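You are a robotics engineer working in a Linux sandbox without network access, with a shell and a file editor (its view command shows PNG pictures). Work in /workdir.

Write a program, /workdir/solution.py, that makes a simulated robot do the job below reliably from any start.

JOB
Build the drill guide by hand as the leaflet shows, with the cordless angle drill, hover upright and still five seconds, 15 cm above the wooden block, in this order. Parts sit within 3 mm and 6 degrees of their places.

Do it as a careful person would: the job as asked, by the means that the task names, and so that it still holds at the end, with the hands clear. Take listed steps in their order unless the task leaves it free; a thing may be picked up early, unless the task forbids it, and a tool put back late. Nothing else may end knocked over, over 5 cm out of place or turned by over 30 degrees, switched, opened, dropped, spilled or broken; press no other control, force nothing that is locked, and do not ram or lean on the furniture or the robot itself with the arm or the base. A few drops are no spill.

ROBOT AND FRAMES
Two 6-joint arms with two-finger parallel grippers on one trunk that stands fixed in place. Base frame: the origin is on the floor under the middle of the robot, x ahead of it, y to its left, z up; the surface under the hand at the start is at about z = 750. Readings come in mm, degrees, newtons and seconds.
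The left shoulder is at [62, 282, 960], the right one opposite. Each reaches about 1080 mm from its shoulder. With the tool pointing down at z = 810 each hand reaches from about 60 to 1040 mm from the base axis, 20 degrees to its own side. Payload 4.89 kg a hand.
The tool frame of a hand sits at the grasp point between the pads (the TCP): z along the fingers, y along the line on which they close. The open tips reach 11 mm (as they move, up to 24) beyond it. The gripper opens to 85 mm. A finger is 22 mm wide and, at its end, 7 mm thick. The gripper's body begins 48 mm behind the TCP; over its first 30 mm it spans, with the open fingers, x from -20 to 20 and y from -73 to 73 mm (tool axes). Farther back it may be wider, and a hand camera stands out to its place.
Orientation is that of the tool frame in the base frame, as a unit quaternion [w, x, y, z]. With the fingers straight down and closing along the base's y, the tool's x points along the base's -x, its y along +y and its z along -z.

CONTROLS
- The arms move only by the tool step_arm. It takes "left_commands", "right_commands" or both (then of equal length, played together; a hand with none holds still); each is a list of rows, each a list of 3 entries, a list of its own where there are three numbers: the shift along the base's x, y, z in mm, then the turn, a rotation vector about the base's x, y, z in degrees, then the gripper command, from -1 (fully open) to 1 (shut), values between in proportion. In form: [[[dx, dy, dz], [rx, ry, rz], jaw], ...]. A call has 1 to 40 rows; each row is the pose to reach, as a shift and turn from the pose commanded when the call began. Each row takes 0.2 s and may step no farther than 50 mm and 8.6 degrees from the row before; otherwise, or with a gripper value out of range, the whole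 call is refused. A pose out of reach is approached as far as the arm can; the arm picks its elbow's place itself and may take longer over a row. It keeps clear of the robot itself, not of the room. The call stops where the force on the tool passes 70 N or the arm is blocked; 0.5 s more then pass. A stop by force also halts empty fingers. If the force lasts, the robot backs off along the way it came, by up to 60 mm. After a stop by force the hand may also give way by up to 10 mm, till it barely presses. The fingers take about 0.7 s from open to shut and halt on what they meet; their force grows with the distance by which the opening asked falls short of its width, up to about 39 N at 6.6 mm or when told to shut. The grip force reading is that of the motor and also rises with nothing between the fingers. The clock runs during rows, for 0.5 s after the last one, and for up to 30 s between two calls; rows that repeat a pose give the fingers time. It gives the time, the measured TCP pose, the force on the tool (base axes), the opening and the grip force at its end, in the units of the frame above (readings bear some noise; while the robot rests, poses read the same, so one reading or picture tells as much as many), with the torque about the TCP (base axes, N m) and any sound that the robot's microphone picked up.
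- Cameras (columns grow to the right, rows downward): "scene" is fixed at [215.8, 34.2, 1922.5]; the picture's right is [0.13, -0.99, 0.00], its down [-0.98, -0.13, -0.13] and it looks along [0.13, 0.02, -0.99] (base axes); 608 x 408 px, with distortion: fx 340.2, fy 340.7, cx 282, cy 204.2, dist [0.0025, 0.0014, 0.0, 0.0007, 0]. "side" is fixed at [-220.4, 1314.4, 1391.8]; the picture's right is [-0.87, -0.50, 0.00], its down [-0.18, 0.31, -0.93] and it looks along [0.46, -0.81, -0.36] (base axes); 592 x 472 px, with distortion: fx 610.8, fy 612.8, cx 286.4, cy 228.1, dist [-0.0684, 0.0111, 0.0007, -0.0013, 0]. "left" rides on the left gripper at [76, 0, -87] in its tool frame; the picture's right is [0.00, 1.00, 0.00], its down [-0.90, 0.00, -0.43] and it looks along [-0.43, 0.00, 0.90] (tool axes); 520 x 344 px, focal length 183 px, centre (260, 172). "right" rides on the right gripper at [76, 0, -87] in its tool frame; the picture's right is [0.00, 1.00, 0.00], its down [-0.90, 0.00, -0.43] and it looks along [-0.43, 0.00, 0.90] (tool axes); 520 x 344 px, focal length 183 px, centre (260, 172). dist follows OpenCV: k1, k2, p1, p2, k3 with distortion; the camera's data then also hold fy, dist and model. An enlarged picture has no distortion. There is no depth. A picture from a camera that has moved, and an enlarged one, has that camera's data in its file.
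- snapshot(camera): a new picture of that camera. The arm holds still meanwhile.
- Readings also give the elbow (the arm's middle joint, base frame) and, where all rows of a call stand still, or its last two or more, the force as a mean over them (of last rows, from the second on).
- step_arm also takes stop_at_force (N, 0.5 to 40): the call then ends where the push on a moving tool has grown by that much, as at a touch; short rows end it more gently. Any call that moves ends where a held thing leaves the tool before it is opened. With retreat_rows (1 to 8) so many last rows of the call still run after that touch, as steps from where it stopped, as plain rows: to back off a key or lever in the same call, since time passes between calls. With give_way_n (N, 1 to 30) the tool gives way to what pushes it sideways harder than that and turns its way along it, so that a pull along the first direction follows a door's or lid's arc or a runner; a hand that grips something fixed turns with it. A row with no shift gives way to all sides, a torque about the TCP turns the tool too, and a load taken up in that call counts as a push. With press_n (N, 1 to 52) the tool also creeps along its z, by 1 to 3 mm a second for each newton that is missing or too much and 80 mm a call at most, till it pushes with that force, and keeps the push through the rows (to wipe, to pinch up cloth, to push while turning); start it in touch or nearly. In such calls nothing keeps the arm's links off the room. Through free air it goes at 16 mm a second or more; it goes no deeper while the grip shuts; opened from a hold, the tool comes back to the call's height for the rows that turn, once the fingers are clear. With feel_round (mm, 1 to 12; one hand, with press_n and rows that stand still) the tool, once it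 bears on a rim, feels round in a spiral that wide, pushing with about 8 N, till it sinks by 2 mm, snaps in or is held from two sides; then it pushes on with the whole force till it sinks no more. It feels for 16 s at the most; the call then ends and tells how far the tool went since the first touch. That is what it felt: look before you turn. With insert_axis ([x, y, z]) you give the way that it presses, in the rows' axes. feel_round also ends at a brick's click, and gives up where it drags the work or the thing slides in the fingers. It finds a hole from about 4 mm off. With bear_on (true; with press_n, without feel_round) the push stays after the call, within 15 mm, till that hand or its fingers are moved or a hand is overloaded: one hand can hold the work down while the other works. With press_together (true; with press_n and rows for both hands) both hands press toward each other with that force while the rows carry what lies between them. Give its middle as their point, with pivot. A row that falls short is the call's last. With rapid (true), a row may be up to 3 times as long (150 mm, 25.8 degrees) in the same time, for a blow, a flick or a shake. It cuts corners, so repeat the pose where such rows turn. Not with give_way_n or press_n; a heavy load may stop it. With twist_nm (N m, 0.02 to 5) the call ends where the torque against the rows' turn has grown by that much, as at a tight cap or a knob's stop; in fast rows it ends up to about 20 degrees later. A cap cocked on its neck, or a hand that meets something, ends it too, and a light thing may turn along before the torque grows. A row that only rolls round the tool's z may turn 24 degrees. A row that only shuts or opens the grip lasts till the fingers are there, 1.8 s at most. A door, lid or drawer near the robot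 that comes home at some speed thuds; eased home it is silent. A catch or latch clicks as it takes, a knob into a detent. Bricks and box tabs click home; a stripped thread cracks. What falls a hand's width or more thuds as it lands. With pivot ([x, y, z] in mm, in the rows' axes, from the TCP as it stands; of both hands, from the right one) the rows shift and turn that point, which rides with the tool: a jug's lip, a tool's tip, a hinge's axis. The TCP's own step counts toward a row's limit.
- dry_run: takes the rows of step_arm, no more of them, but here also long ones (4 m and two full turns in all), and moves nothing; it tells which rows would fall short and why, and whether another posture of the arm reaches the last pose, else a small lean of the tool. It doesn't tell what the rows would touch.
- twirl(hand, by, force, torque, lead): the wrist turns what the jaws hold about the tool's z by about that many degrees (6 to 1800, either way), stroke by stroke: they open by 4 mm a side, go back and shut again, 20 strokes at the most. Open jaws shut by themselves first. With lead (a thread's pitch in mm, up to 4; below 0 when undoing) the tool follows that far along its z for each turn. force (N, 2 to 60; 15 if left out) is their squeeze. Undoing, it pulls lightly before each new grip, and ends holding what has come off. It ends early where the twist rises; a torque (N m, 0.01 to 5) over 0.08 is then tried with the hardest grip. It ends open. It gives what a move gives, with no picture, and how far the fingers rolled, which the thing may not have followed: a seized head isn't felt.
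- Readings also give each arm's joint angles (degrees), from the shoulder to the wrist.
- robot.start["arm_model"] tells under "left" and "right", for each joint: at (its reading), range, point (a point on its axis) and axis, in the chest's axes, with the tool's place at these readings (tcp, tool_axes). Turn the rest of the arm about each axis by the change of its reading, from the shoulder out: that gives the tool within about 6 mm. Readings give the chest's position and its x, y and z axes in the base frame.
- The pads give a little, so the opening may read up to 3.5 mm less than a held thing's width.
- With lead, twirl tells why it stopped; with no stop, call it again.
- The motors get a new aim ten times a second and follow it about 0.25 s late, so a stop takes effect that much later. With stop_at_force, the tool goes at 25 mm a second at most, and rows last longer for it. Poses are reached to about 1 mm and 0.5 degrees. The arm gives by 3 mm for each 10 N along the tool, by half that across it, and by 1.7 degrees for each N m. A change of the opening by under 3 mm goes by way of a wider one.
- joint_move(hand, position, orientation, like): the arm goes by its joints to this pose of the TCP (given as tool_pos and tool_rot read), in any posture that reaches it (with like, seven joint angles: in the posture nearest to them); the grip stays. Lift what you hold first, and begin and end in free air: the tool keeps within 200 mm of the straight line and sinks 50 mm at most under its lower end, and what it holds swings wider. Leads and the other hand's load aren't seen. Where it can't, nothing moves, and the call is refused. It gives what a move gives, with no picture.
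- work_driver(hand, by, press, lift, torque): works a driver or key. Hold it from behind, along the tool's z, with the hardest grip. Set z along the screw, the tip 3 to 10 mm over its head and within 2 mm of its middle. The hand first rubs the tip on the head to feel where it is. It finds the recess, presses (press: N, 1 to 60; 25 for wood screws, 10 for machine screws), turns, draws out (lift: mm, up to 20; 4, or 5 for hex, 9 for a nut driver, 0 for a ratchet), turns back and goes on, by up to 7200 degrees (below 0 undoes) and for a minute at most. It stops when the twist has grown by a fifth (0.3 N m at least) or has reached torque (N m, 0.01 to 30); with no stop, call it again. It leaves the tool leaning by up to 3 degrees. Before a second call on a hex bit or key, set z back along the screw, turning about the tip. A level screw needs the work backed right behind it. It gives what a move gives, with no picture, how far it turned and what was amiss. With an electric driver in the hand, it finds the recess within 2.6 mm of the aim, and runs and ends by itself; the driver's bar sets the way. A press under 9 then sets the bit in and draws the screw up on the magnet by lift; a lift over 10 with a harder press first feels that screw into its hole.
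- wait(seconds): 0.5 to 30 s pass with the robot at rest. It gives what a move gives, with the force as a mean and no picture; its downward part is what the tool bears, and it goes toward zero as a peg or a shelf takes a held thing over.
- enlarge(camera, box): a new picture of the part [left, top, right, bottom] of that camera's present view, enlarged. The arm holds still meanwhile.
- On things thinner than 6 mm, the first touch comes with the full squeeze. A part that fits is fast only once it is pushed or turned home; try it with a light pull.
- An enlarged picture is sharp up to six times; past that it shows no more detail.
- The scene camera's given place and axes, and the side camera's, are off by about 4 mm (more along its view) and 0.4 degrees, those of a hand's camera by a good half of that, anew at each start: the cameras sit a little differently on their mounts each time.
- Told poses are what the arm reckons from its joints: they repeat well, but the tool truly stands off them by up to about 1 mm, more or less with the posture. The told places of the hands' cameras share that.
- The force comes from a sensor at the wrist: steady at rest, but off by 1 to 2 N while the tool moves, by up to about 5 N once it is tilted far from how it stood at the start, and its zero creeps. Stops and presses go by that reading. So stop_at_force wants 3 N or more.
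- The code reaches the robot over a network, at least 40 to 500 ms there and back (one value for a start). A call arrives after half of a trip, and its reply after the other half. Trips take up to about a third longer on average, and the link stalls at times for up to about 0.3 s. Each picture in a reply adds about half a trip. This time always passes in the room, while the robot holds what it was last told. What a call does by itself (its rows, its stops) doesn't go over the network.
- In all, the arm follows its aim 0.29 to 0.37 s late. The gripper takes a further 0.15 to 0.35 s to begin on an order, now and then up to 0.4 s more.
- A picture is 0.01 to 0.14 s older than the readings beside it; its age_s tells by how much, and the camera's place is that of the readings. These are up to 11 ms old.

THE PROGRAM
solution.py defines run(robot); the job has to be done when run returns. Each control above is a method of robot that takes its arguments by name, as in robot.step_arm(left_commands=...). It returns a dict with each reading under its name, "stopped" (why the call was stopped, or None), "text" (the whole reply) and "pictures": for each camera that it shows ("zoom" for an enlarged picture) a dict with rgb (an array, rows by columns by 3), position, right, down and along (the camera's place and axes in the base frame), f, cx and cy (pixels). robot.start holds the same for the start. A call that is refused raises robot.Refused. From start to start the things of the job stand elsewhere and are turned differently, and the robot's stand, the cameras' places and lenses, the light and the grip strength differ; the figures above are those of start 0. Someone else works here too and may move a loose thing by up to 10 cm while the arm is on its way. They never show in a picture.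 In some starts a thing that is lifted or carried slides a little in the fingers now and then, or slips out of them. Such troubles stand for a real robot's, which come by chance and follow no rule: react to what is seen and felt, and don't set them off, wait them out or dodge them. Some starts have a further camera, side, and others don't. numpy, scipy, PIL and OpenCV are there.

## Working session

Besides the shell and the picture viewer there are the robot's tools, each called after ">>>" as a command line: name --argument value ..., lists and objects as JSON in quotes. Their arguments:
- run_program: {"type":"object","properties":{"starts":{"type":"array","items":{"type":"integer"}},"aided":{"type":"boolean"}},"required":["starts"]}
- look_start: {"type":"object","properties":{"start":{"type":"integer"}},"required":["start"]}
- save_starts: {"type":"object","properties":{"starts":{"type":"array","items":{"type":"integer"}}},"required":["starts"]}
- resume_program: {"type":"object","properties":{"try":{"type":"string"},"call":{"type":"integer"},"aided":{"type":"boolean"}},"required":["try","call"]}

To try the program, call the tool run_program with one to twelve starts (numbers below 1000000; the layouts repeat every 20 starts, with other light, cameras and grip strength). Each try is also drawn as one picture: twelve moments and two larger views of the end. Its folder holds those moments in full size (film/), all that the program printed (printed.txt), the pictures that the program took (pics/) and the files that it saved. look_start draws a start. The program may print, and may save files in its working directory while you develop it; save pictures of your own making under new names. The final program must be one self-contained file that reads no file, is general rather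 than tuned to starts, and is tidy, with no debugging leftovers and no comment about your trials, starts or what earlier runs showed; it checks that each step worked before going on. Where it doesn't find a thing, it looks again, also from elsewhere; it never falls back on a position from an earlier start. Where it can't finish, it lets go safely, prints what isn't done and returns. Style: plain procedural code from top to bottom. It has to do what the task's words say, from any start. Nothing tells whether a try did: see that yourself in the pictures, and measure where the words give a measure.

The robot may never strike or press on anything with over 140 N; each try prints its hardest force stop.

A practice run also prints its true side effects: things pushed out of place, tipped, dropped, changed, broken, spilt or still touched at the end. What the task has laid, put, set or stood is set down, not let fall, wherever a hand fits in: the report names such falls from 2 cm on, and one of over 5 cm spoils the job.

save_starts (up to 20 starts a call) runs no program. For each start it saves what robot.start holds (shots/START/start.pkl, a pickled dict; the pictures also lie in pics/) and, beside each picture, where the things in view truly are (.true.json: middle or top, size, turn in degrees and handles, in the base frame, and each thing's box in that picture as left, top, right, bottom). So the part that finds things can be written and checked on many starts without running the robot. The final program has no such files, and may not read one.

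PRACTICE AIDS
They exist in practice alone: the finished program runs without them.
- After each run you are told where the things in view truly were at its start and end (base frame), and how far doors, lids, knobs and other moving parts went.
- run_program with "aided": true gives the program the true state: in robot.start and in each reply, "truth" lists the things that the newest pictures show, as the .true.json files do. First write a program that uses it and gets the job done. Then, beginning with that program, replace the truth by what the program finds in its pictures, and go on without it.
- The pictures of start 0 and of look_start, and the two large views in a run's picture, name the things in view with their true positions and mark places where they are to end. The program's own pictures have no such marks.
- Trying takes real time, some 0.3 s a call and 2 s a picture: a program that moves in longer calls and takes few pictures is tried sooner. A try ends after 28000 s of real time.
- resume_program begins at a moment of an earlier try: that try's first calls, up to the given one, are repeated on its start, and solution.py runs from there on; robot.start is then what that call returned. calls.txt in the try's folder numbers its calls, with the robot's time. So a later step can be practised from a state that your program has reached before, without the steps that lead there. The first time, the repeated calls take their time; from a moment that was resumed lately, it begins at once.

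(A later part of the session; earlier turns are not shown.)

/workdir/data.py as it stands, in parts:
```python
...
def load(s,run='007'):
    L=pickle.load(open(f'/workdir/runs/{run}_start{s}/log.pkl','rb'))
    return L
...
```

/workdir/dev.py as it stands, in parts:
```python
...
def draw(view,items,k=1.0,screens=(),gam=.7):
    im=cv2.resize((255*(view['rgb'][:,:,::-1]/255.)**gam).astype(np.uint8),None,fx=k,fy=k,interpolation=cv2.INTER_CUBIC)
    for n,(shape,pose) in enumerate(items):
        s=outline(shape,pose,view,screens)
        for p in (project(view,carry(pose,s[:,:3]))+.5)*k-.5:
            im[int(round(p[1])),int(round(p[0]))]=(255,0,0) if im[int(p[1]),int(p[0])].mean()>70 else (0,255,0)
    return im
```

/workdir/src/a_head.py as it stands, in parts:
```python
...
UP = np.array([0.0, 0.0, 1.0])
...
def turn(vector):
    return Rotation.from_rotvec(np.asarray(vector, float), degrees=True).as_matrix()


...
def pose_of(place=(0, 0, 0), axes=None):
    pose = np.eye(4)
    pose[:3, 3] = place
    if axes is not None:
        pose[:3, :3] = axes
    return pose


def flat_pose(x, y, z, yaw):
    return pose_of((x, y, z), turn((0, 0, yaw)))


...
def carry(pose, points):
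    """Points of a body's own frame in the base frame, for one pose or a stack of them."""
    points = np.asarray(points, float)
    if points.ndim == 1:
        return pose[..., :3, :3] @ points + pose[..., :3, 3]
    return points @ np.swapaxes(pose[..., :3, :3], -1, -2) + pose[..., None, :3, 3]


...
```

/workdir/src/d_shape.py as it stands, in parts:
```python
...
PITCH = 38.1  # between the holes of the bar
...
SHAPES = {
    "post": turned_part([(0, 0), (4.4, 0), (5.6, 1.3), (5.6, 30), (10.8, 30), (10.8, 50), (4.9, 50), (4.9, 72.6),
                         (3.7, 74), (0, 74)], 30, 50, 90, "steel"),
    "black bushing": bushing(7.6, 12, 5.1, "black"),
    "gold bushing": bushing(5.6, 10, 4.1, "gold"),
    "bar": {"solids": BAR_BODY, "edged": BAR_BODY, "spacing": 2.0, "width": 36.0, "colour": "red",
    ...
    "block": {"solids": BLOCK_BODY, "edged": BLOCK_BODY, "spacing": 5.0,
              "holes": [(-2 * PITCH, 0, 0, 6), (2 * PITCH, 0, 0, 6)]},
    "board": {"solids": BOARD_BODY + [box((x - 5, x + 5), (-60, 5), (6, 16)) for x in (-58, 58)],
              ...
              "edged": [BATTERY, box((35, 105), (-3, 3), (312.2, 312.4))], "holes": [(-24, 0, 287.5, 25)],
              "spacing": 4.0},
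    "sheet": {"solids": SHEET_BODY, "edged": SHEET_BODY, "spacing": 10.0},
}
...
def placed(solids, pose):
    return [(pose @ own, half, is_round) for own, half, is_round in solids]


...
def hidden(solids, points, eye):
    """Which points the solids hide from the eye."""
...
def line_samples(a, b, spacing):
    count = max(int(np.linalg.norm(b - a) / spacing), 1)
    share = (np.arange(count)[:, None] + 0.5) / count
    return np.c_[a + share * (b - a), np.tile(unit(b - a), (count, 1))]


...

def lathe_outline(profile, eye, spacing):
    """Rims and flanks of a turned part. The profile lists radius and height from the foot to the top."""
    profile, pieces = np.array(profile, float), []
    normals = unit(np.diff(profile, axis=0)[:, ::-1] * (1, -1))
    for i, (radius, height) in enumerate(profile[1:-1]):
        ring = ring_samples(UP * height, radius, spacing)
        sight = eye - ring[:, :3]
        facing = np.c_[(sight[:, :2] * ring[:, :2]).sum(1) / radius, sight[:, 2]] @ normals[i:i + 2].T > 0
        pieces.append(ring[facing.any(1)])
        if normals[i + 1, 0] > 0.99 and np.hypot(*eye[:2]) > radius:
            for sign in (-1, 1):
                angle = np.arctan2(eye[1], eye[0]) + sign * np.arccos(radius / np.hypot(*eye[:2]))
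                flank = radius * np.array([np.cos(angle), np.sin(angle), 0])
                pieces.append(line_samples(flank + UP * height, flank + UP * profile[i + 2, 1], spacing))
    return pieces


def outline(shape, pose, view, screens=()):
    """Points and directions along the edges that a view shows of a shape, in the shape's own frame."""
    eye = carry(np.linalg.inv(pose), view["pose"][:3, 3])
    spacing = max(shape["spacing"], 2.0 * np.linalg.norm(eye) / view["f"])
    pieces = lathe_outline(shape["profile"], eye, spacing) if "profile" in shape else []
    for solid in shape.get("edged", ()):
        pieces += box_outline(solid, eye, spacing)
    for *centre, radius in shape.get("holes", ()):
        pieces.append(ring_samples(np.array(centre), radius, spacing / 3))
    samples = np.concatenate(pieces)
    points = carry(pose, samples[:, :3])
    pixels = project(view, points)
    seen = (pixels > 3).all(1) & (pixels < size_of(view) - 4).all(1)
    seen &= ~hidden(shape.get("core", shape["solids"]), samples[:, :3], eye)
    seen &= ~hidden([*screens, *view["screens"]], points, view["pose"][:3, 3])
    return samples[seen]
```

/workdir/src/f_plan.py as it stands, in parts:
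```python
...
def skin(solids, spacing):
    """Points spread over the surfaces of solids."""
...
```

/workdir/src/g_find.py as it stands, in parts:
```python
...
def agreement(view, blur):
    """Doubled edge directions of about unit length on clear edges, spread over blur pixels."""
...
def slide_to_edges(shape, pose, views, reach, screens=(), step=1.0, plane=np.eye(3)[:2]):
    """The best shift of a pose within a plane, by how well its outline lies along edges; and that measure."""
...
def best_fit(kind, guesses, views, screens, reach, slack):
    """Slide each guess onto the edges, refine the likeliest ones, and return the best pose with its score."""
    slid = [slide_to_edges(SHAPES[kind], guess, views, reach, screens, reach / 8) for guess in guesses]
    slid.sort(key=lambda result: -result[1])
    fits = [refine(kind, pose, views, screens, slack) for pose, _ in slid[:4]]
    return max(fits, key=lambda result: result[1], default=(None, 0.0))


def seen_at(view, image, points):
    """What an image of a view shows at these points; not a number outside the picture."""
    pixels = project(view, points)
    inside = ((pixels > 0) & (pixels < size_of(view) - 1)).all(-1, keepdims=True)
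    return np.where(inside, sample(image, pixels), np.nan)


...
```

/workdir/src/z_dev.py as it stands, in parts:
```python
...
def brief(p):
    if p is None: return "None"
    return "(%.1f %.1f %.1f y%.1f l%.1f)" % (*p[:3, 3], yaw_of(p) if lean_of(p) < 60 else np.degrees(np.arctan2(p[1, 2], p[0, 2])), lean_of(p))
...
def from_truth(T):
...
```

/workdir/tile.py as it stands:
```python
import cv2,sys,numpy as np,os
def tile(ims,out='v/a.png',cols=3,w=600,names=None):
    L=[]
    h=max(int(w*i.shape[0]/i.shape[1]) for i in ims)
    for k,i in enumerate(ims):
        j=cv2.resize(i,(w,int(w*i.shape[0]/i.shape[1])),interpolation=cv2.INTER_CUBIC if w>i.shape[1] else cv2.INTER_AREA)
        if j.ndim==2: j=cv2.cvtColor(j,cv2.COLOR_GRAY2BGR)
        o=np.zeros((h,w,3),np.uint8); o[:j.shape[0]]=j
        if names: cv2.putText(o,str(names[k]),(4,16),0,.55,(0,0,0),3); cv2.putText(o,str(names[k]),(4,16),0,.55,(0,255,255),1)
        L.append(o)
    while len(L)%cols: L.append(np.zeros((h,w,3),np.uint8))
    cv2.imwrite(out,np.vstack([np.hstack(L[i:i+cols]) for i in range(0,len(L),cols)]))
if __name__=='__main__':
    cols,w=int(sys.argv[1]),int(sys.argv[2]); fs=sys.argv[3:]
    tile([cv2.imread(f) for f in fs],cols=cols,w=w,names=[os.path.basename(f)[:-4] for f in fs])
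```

View /workdir/start0/pics/000_side.png

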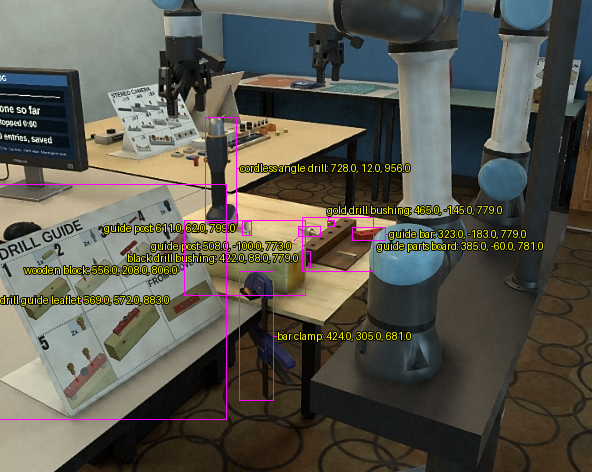

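```bash
cd /workdir && ls runs | tr '\n' ' '; echo; cat dev.py data.py show.py lg.sh moves.py; nproc; free -g
```

```text
002_start0 003_start2 004_start2 005_start2 006_start10 007_start20 007_start21 007_start23 007_start25 007_start26 007_start28 007_start31 007_start32 007_start33 007_start35 007_start37 007_start38 008_start0 008_start1 008_start11 008_start13 008_start5 008_start6 009_start1 
import glob,pickle,time,json
for f in sorted(glob.glob('/workdir/src/*.py')): exec(compile(open(f).read(),f,'exec'))
from tile import tile
np.set_printoptions(suppress=True,precision=2,linewidth=200)
def draw(view,items,k=1.0,screens=(),gam=.7):
    im=cv2.resize((255*(view['rgb'][:,:,::-1]/255.)**gam).astype(np.uint8),None,fx=k,fy=k,interpolation=cv2.INTER_CUBIC)
    for n,(shape,pose) in enumerate(items):
        s=outline(shape,pose,view,screens)
        for p in (project(view,carry(pose,s[:,:3]))+.5)*k-.5:
            im[int(round(p[1])),int(round(p[0]))]=(255,0,0) if im[int(p[1]),int(p[0])].mean()>70 else (0,255,0)
    return im
from dev import *
STARTS=(20,21,23,25,26,28,31,32,33,35,37,38)
def load(s,run='007'):
    L=pickle.load(open(f'/workdir/runs/{run}_start{s}/log.pkl','rb'))
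    return L
def tags(L,*t): return [v for v in L['log'] if v['tag'] in t]
# show.py RUN_startN idx... : logged views with the model of the state after them
from dev import *
import sys
def show(args,cols=4,w=480):
    ims=[];names=[]
    for a in args:
        if 'start' in a: L=pickle.load(open(f'runs/{a}/log.pkl','rb'))['log']; continue
        i=int(a); v=L[i]; n=L[min(i+1,len(L)-1)]
        items=[]
        for t in n['things']:
            if n['held'] is not None and t['kind']==n['held']['kind'] and np.allclose(t['pose'],n['held']['pose']) and v['held'] is not None: items.append((SHAPES[t['kind']],v['tool']@t['grip']))
            else: items.append((SHAPES[t['kind']],t['pose']))
        items=[(s,p) for s,p in items if (p[:3,3]-v['pose'][:3,3])@v['pose'][:3,2]>0 or s is SHAPES['drill']]
        ims.append(draw(v,items,w/520)); names.append(f"{i} {v['tag']}")
    tile(ims,cols=cols,w=w,names=names)
if __name__=='__main__': show(sys.argv[1:])
#!/bin/bash
grep -v -e option -e ' true ' -e 'above:' -e ' found ' runs/$1/log.txt | sed -e 's/stopped in row \([0-9]*\) ([a-z]* hand): the force on the tool changed.*tool got/FORCE r\1/' -e 's/  */ /g' -e 's/\[ /[/g' -e 's/ \]/]/g' -e 's/ y-\?0.0 l0.0//g' -e 's/ bushing//g' | cut -c1-190
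import pickle,sys,numpy as np
for r in sys.argv[1:]:
    L=pickle.load(open(f'runs/{r}/log.pkl','rb'))['log']; seen=[]
    print(r)
    for i,v in enumerate(L):
        for t in v['truth'] or []:
            if any(n in t['name'] for n in ('post','guide bar','bushing','block','angle drill','board')):
                k=[s for s in seen if s[0]==t['name'] and np.linalg.norm(np.subtract(s[1],t['centre']))<5]
                if k: k[0][2]=i
                else:
                    if i>8 and t['foot_top_z'][0]<(775 if 'angle' not in t['name'] else 825): print('  ',i,v['tag'],v['hand'],v['tool'][:3,3].round(),t['name'],t['centre'],t['yaw'],t['tilt'],'| last seen',[(s[1],s[2]) for s in seen if s[0]==t['name'] and s[1][2]<810])
                    seen.append([t['name'],t['centre'],i])
2
               total        used        free      shared  buff/cache   available
Mem:               3           0           3           0           0           3
Swap:              0           0           0
```

```bash
cd /workdir && cut -c1-170 runs/008_start0/log.txt | tail -42
```

```text
  392 #72    above: miss [-0.16  0.01 -0.22] short 0.0
  395 #72    down: miss [0.34 0.01 0.78] [-1.8, 0.2, 9.5] before -0.1
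  400 #73 sits gold bushing [ 0.15 -0.15  0.56] 0.0 0.86
  400 #73    option gold bushing [473.57  54.53 760.58] right 1.07
  400 #73    option gold bushing [473.57  54.53 760.58] left 1.16
  409 #75 loose gold bushing (474.1 54.4 760.7 y0.0 l0.0) 0.76 was (473.6 54.5 760.6 y0.0 l0.0)
  409 #75 take gold bushing left tool z [ 0. -0. -1.] in part [-0.    0.   48.65] [ 0.  0. -1.] gap 8 cost 1.16
  417 #76 pre (474.4 54.3 761.0 y-0.0 l0.1) 0.9
  424 #76    width 20.1 39.2 [0.2, 0.2, 0.2]
  424 #77 held gold bushing kept [-0.5  0.  -0.4  0.   0.3  0. ] 0.74 free [-0.2  0.  -0.9  0.   0.3  0. ] 0.74
  427 #78 held gold bushing kept [ 0.1 -0.  -0.1  0.   0.1  0. ] 0.75 free [ 0.5 -0.  -0.7  0.   0.1  0. ] 0.73
  432 #79 seat bar (573.8 220.0 876.4 y-0.0 l0.0) 0.73 was (573.8 219.9 876.4 y-0.0 l0.0)
  435 #80 held gold bushing kept [ 0.   0.  -0.1 -0.  -0.1 -0. ] 0.72 free [ 0.3  0.  -0.6 -0.  -0.1 -0. ] 0.71
  437 #80    above: miss [ 0.2   0.13 -0.05] short 0.0
  440 #80    stop: stopped in row 12 (left hand): the force on the tool changed by as much as was asked; the commanded pose now lies on the row's line, as far along as th
  440 #80    down: miss [-0.   -0.07  0.75] [0.1, 0.0, 1.1] before 0.4
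  446 #81 sits gold bushing [-0.05 -0.36  0.53] 0.1 0.88
  453 #83 sits bar [-0.51 -0.56  1.13] 0.2 0.88
  453 #83 sits black bushing [ 0.36 -0.46  0.85] 0.4 0.66
  453 #83 sits gold bushing [-0.61 -0.59  0.53] 0.5 0.7
  453 #83 sits gold bushing [ 0.04 -0.4   0.36] 0.6 0.59
  453 #83 sits post [-0.16 -0.2   0.42] 0.3 0.41
  453 #83 sits post [-0.15 -0.25  0.22] 0.2 0.3
  453 #83    option drill [728.34  11.16 760.36] right 3.27
  453 #83    option drill [728.34  11.16 760.36] left 3.83
  463 #85 loose drill (729.2 11.7 760.4 y-60.9 l0.0) 0.42 was (728.3 11.2 760.4 y-60.5 l0.0)
  463 #85 take drill left tool z [ 0.76  0.42 -0.5 ] in part [-22.    -2.03 129.17] [ 0.    0.87 -0.5 ] gap 16 cost 3.82
  475 #86 pre (729.4 12.2 761.1 y-60.8 l0.3) 0.28
  482 #86    width 50.8 36.8 [3.4, -4.8, 2.0]
  482 #87 held drill kept [-0.5 -0.1  0.3 -0.4 -0.1 -0.4] 0.18 free [-18.7   0.    1.4  -0.6  -7.   -0.7] 0.36
  485 #87    force [2.4, -2.3, -15.9] [0.18, 0.29, 0.34] [-3.4  -0.59 58.74]
  485 #88 held drill kept [-0.1  0.1  0.1 -0.  -0.1  0. ] 0.32 free [-0.1  0.1  0.1 -0.  -0.1  0. ] 0.35
  490 #88    hover (556.1 209.1 998.6 y-75.8 l0.2) [ 0.02  0.75 -0.64] [2.5, -2.9, -16.8] 50.8
  490 #88       true cordless angle drill [567.0, 212.0, 1179.0] -81.0 7 [1038.0, 1319.0] 
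  490 #88       true wooden block [557.0, 208.0, 806.0] 90.0 0 [762.0, 851.0] 
  490 #88       true drill trigger [566.0, 208.0, 1164.0] None None None -0.0
  490 #88       true drill direction switch [568.0, 221.0, 1197.0] None None None 0.0
  490 #88       true two amp-hour battery pack [548.0, 206.0, 1022.0] -81.0 173 [982.0, 1063.0] 
  490 #88       true drill direction switch [568.0, 220.0, 1197.0] None None None 0.0
  498 #89 held drill kept [-0.2  0.   0.   0.1 -0.   0.2] 0.35 free [ 3.7  0.4 -0.6  0.1  5.7  0.4] 0.36
  507 #89    stop: stopped in row 13 (left hand): the force on the tool changed by as much as was asked; the commanded pose now lies on the row's line, as far along as th
  507 #89    down: miss [-0.46 -0.32 26.68] [3.4, -3.4, -11.1] before -15.0
```

```bash
cd /workdir && for s in 0 1 5 6 11 13; do echo "== $s"; grep -e 'down:' -e 'take ' -e TROUBLE runs/008_start$s/log.txt | sed -e 's/in part.*gap/gap/' -e 's/  */ /g' | cut -c1-110; done
```

```text
== 0
 150 #35 take post left tool z [ 0.18 0.18 -0.97] gap 8 cost 1.45
 179 #40 down: miss [0.26 0.45 0.63] [-2.0, 0.0, 7.4] before 0.6
 202 #43 take post right tool z [-0.49 0.11 -0.87] gap 8 cost 5.23
 239 #48 down: miss [-0.24 0.11 1.24] [-3.1, 1.2, 9.4] before 1.1
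 264 #51 take bar left tool z [-0. 0.1 -0.99] gap 7 cost 0.23
 299 #56 down: miss [-0.06 -0.02 1.97] [0.1, -0.1, -1.9] before -1.7
 313 #59 take black bushing left tool z [-0. -0. -1.] gap 8 cost 1.78
 348 #64 down: miss [ 0.46 -0.17 1.32] [0.3, 0.7, 9.1] before 0.3
 364 #67 take gold bushing left tool z [-0. -0. -1.] gap 8 cost 1.03
 395 #72 down: miss [0.34 0.01 0.78] [-1.8, 0.2, 9.5] before -0.1
 409 #75 take gold bushing left tool z [ 0. -0. -1.] gap 8 cost 1.16
 440 #80 down: miss [-0. -0.07 0.75] [0.1, 0.0, 1.1] before 0.4
 463 #85 take drill left tool z [ 0.76 0.42 -0.5 ] gap 16 cost 3.82
 507 #89 down: miss [-0.46 -0.32 26.68] [3.4, -3.4, -11.1] before -15.0
== 1
 172 #35 take post left tool z [-0. -0. -1.] gap 8 cost 0.81
 212 #40 down: miss [ 0.13 -0. 1.21] [-0.6, 0.4, 1.3] before 0.1
 227 #43 take post left tool z [ 0. -0. -1.] gap 8 cost 5.25
 260 #48 down: miss [ 0.43 -0.16 0.74] [-0.3, -0.1, 1.5] before -0.1
 287 #50 TROUBLE there is no clear way to look from close by
 300 #51 TROUBLE the hands can't get over the work top
 349 #63 take bar right tool z [ 0.32 -0.07 -0.95] gap 7 cost 2.41
 383 #68 down: miss [ 0.12 -0.21 2.83] [-0.1, -0.2, -2.8] before -2.5
 392 #69 down: miss [-0.42 -0.07 2.75] [-0.7, -0.5, -2.2] before -2.6
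 408 #70 down: miss [-0.1 0.01 2.74] [-0.9, -0.7, -2.1] before -2.5
 423 #71 down: miss [-0.43 -0.55 2.65] [-0.9, -1.0, -1.9] before -2.7
 444 #71 TROUBLE the bar doesn't go in
 457 #71 down: miss [-1.25 1.07 6.24] [-0.8, -0.4, -2.7] before -2.8
 511 #83 take bar right tool z [ 0.26 -0.06 -0.96] gap 7 cost 1.42
 552 #88 down: miss [ 0.36 -0.17 2.09] [-1.9, -2.0, 6.8] before -2.0
 562 #89 down: miss [ 0.34 -0.16 2.24] [-0.4, -0.2, -0.7] before -2.5
 592 #92 TROUBLE not in its place: post, post
== 5
 137 #35 take post left tool z [ 0.22 -0.13 -0.97] gap 8 cost 1.44
 170 #40 down: miss [0. 0.18 1.52] [-1.5, 0.0, 7.0] before -0.7
 184 #43 take post left tool z [-0. 0. -1.] gap 8 cost 0.77
 216 #48 down: miss [0.1 0.01 2.05] [0.5, 0.1, 0.2] before -1.1
 225 #49 down: miss [0.54 0.01 3.57] [0.5, 0.2, 0.4] before -1.3
 237 #50 down: miss [ 0.43 0.5 33.42] [-0.4, 0.2, 1.1] before -0.6
 250 #51 down: miss [ 0.59 -0.04 33.16] [0.0, 0.2, 1.1] before -0.6
 260 #51 TROUBLE the post doesn't go in
 270 #51 down: miss [ 0.26 -0.19 11.02] [-0.5, 0.3, 1.3] before -0.9
 314 #65 take post left tool z [-0. 0. -1.] gap 8 cost 0.79
 345 #70 down: miss [ 0.21 -0.2 0.88] [-1.3, 0.3, 7.6] before -1.2
 361 #73 take bar left tool z [ 0.19 -0.24 -0.95] gap 7 cost 2.38
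 393 #78 down: miss [ 0.44 -0.45 2.12] [0.1, 0.1, 0.1] before -2.2
 401 #79 down: miss [0.26 0.29 2.15] [-1.6, 0.8, 6.2] before -2.5
 425 #80 down: miss [ 0.43 -0.75 26.33] [-0.7, 0.7, 0.8] before -0.4
 440 #81 down: miss [ 0.32 0.19 25.86] [0.2, 0.3, 0.2] before -2.8
 454 #81 TROUBLE the bar doesn't go in
 468 #81 down: miss [-0.03 -0.66 7.76] [0.0, -1.0, -1.7] before -2.0
 510 #93 take bar left tool z [ 0.08 -0.08 -0.99] gap 7 cost 0.71
 542 #98 down: miss [-0.29 -0.51 2.04] [0.3, -1.5, 6.0] before -1.9
 550 #99 down: miss [-0.06 0.23 2.05] [0.3, -0.7, -0.3] before -2.1
 580 #102 take black bushing left tool z [ 0. -0. -1.] gap 8 cost 1.87
 609 #107 down: miss [-0.33 0.35 1.26] [-1.7, 0.2, 7.3] before -0.6
 624 #110 take gold bushing left tool z [-0. -0. -1.] gap 8 cost 1.86
 652 #115 down: miss [ 0.61 -0.28 0.84] [0.9, -2.2, 6.8] before 0.0
 666 #118 take gold bushing left tool z [ 0. 0. -1.] gap 8 cost 1.6
 698 #123 down: miss [0.3 0.11 1.11] [0.4, -1.4, 7.4] before 0.0
 715 #126 TROUBLE not in its place: post
 747 #130 TROUBLE not in its place: post
== 6
 149 #35 take post left tool z [-0. -0. -1.] gap 8 cost 0.79
 183 #40 down: miss [ 0.34 -0.14 0.82] [-2.3, 0.2, 7.2] before -0.5
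 189 #41 TROUBLE no hand can get at the post
 207 #51 TROUBLE no hand can get at the post
 235 #63 TROUBLE no hand can get at the post
 293 #75 TROUBLE there is no room to grip the post
== 11
 151 #34 take post left tool z [-0. -0. -1.] gap 8 cost 0.89
 185 #39 down: miss [-0.31 -0.04 0.29] [-2.1, 0.6, 7.9] before -0.3
 202 #42 take post left tool z [ 0.18 -0.18 -0.97] gap 8 cost 1.74
 241 #47 down: miss [ 0.06 -0.14 0.63] [-2.3, 1.3, 8.2] before -0.2
 256 #50 take bar left tool z [-0. -0. -1.] gap 7 cost 0.18
 289 #55 down: miss [0.12 0.21 2.12] [-0.8, -0.3, -1.3] before -1.0
 298 #56 down: miss [-0.07 -0.07 2.05] [-0.1, -0.5, -1.0] before -1.5
 323 #59 take black bushing left tool z [ 0. 0. -1.] gap 8 cost 2.24
 350 #61 TROUBLE the black bushing slipped out
 360 #62 TROUBLE the hands can't get over the work top
 401 #73 take black bushing right tool z [-0. -0. -1.] gap 8 cost 2.38
 434 #78 down: miss [0.08 0.31 1.57] [0.2, 0.2, 1.2] before -0.4
 450 #81 take gold bushing right tool z [-0. -0. -1.] gap 8 cost 1.2
 475 #83 TROUBLE the gold bushing slipped out
 487 #84 TROUBLE the hands can't get over the work top
== 13
 153 #34 take post left tool z [-0. 0. -1.] gap 8 cost 1.09
 186 #39 down: miss [0.26 0.25 0.53] [-2.3, 0.7, 7.8] before -1.0
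 201 #42 take post left tool z [ 0. 0. -1.] gap 8 cost 0.84
 238 #47 down: miss [-0.19 0.11 1.24] [-0.9, 0.9, 0.9] before -1.2
 252 #50 take bar left tool z [ 0.53 0.05 -0.85] gap 7 cost 3.97
 283 #55 down: miss [-0.16 -0.14 1.9 ] [-0.3, 0.0, -2.2] before -2.7
 297 #58 take black bushing left tool z [ 0. 0.26 -0.97] gap 8 cost 2.49
 329 #62 TROUBLE the black bushing slipped out
 340 #63 TROUBLE the hands can't get over the work top
 355 #72 TROUBLE no hand can get at the black bushing
 370 #73 TROUBLE the hands can't get over the work top
```

```bash
cd /workdir && python3 show.py 008_start0 84 85 86 87 88 89 82 83
```

```text
(no output)
```

View /workdir/v/a.png

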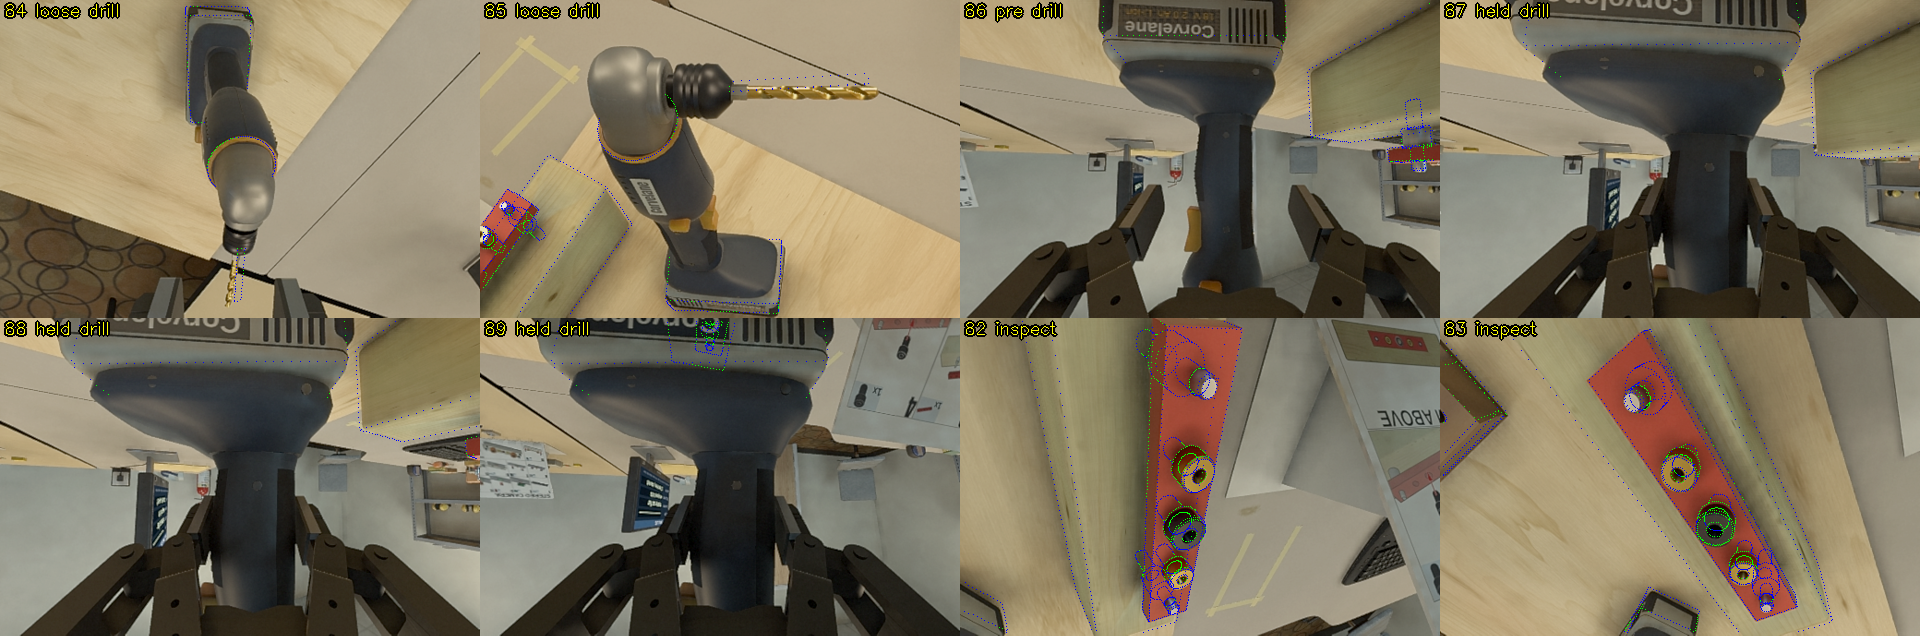

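```bash
cd /workdir && python3 - <<'E'
import re
p='src/d_shape.py'; s=open(p).read()
s=s.replace('''def lathe_outline(profile, eye, spacing):''','''def flanks(middle, radii, low, high, eye, spacing):
    """The two sides of an upright oval or round column, as the eye sees them."""
    x, y = (eye[:2] - middle) / radii
    angles = np.arctan2(y, x) + np.array([-1, 1]) * np.arccos(min(1 / np.hypot(x, y), 1))
    sides = middle + radii * np.c_[np.cos(angles), np.sin(angles)]
    return [line_samples(np.r_[side, low], np.r_[side, high], spacing) for side in sides if np.hypot(x, y) > 1]


def lathe_outline(profile, eye, spacing):''')
s=s.replace('''        if normals[i + 1, 0] > 0.99 and np.hypot(*eye[:2]) > radius:
            for sign in (-1, 1):
                angle = np.arctan2(eye[1], eye[0]) + sign * np.arccos(radius / np.hypot(*eye[:2]))
                flank = radius * np.array([np.cos(angle), np.sin(angle), 0])
                pieces.append(line_samples(flank + UP * height, flank + UP * profile[i + 2, 1], spacing))
''','''        if normals[i + 1, 0] > 0.99:
            pieces += flanks((0, 0), radius, height, profile[i + 2, 1], eye, spacing)
''')
s=s.replace('''    for *centre, radius in shape.get("holes", ()):''','''    for column in shape.get("columns", ()):
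        pieces += flanks(*column, eye, spacing / 2)
    for *centre, radius in shape.get("holes", ()):''')
s=s.replace('''              "spacing": 4.0},
    "sheet"''','''              "columns": [((-22, 0), (23, 17), 97, 160), ((-23, 0), (28, 28), 230, 275)], "spacing": 4.0},
    "sheet"''')
s=s.replace('[(-2 * PITCH, 0, 0, 6), (2 * PITCH, 0, 0, 6)]','[(-2 * PITCH, 0, -0.9, 6), (2 * PITCH, 0, -0.9, 6)]')
open(p,'w').write(s)
E
cat > t11.py <<'E'
from data import *
L=load(0,'008')['log']
t=[t for t in L[85]['truth'] if 'drill' in t['name'] or 'batt' in t['name']]
for x in t: print(x['name'],x['centre'],x.get('size'),x.get('yaw'))
p=[x for x in from_truth(L[85]['truth']) if x['kind']=='drill'][0]['pose']
tile([draw(L[i],[(SHAPES['drill'],p)],1.6) for i in (84,85,86,87)],cols=2,w=832)
E
python3 t11.py
```

```text
gold drill bushing [536.0, 220.0, 880.0] [20.0, 20.0, 35.0] 19.0
black drill bushing [575.0, 220.0, 880.0] [24.0, 24.0, 35.0] 149.0
gold drill bushing [613.0, 220.0, 880.0] [20.0, 20.0, 35.0] -31.0
cordless angle drill [728.0, 12.0, 956.0] [119.0, 70.0, 274.0] -65.0
gold drill bit [755.0, -45.0, 1074.0] [7.0, 7.0, 95.0] -37.0
drill chuck [737.0, -6.0, 1074.0] None None
drill direction switch [725.0, 20.0, 974.0] None None
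drill trigger [730.0, 8.0, 941.0] None None
two amp-hour battery pack [729.0, 10.0, 798.0] [130.0, 76.0, 72.0] -65.0
```

View /workdir/v/a.png

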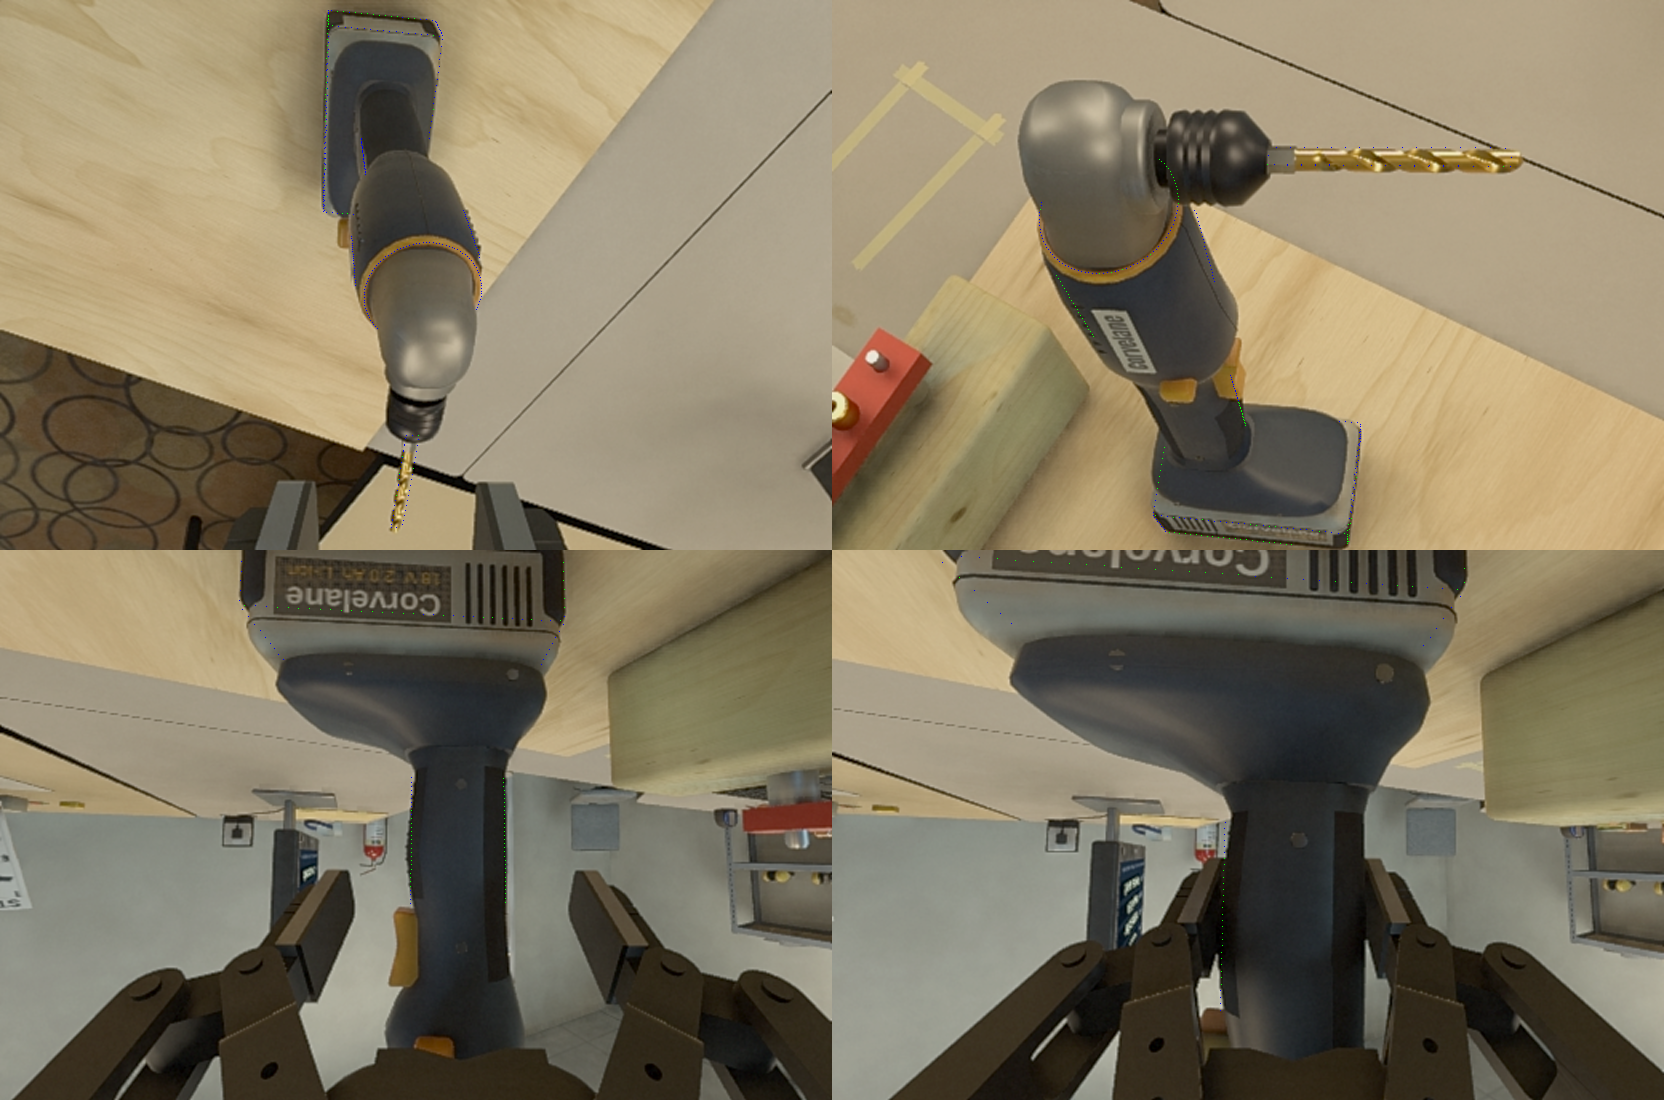

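```bash
cd /workdir && python3 - <<'E'
p='src/d_shape.py'; s=open(p).read()
s=s.replace('''"columns": [((-22, 0), (23, 17), 97, 160), ((-23, 0), (28, 28), 230, 275)]''','''"columns": [((-21.5, 0), (24, 17.5), 97, 158)]''')
open(p,'w').write(s)
E
cat > t11.py <<'E'
from data import *
L=load(0,'008')['log']
p=[x for x in from_truth(L[85]['truth']) if x['kind']=='drill'][0]['pose']
S=SHAPES['drill']
for d in ((0,0,0),(3,2,4),(-3,2,-7),(6,-5,10)):
    g=p@flat_pose(d[0],d[1],-.7,d[2]); t=time.time()
    r=best_fit('drill',[g@flat_pose(0,0,0,y) for y in range(-12,13,2)],[L[84],L[85]],[],8,.4); print(brief(r[0]),r[1],brief(p),time.time()-t)
for d in ((0,0),(2,2),(15,0),(0,20),(30,30),(-40,10),(0,-40),(60,-50),(-50,70),(0,90)):
    g=p@flat_pose(*d,0,0); q,m=slide_to_edges(S,g,[L[86]],60,step=3); print(d,(np.linalg.inv(g)@q)[:2,3],m, slide_to_edges(S,g,[L[86]],6,step=3)[1])
def follow(first,grip,view,zs=range(-16,17,2)):
    points = carry(grip, skin(S["solids"], 5))
    points = points[~hidden(placed(S["solids"], first['tool']@grip) + first['screens'], carry(first['tool'],points), first['pose'][:3, 3])]
    before = seen_at(first, agreement(first, 2), carry(first["tool"], points))
    M=list(itertools.product(range(-16,17,2), zs, range(-12,13,2)))
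    moves = np.array([pose_of((x, 0, z), turn((0, swing, 0))) for x, z, swing in M])
    merit = np.nansum(seen_at(view, agreement(view, 2), carry(view["tool"] @ moves, points)) * before, axis=(1, 2))
    return len(points),M[merit.argmax()],merit.max()/np.nansum(before**2),np.median(merit)/np.nansum(before**2)
g=np.linalg.inv(L[87]['tool'])@p
for i in (88,89): t=time.time(); print(follow(L[87],g,L[i]),time.time()-t)
print(follow(L[87],g,L[86],range(39,72,2)))
E
python3 t11.py
```

```text
(729.1 8.5 761.3 y-65.7 l0.0) 0.5011737351239086 (729.1 9.7 762.0 y-65.0 l0.0) 0.3133985996246338
(727.6 7.8 761.3 y-64.5 l0.0) 0.5444286785636157 (729.1 9.7 762.0 y-65.0 l0.0) 0.27483129501342773
(727.5 7.9 761.3 y-64.5 l0.0) 0.5406293956289472 (729.1 9.7 762.0 y-65.0 l0.0) 0.2753334045410156
(729.1 9.8 761.3 y-66.2 l0.0) 0.5101317794225723 (729.1 9.7 762.0 y-65.0 l0.0) 0.2795901298522949
(0, 0) [-2.9   7.97] 0.6901219737635607 0.6901219737635607
(2, 2) [-4.17  5.25] 0.6941739113101507 0.6941739113101507
(15, 0) [-16.31   7.61] 0.6806072967855457 0.4097622121872356
(0, 20) [ -2.35 -12.14] 0.5655849931880007 0.5307967609327054
(30, 30) [-32.98 -21.03] 0.5415579468948062 0.17984556243403765
(-40, 10) [38.97 -1.62] 0.5681904332845008 0.37124906188780715
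(0, -40) [-46.4   28.26] 0.8195670823089466 0.6023467859346808
(60, -50) [-50.93  -2.73] 0.6578640903591683 -0.02993597729628806
(-50, 70) [55.28 -9.23] 0.43752648755990997 0.32263811694941374
(0, 90) [  3.45 -28.09] 0.5056590735441333 0.41131442968965093
(863, (0, 0, 0), np.float32(0.9850068), np.float32(0.3543475)) 0.45691442489624023
(863, (0, 0, 0), np.float32(0.8629234), np.float32(0.32405797)) 0.2724893093109131
(863, (-2, 55, 2), np.float32(0.87464446), np.float32(0.4728643))
```

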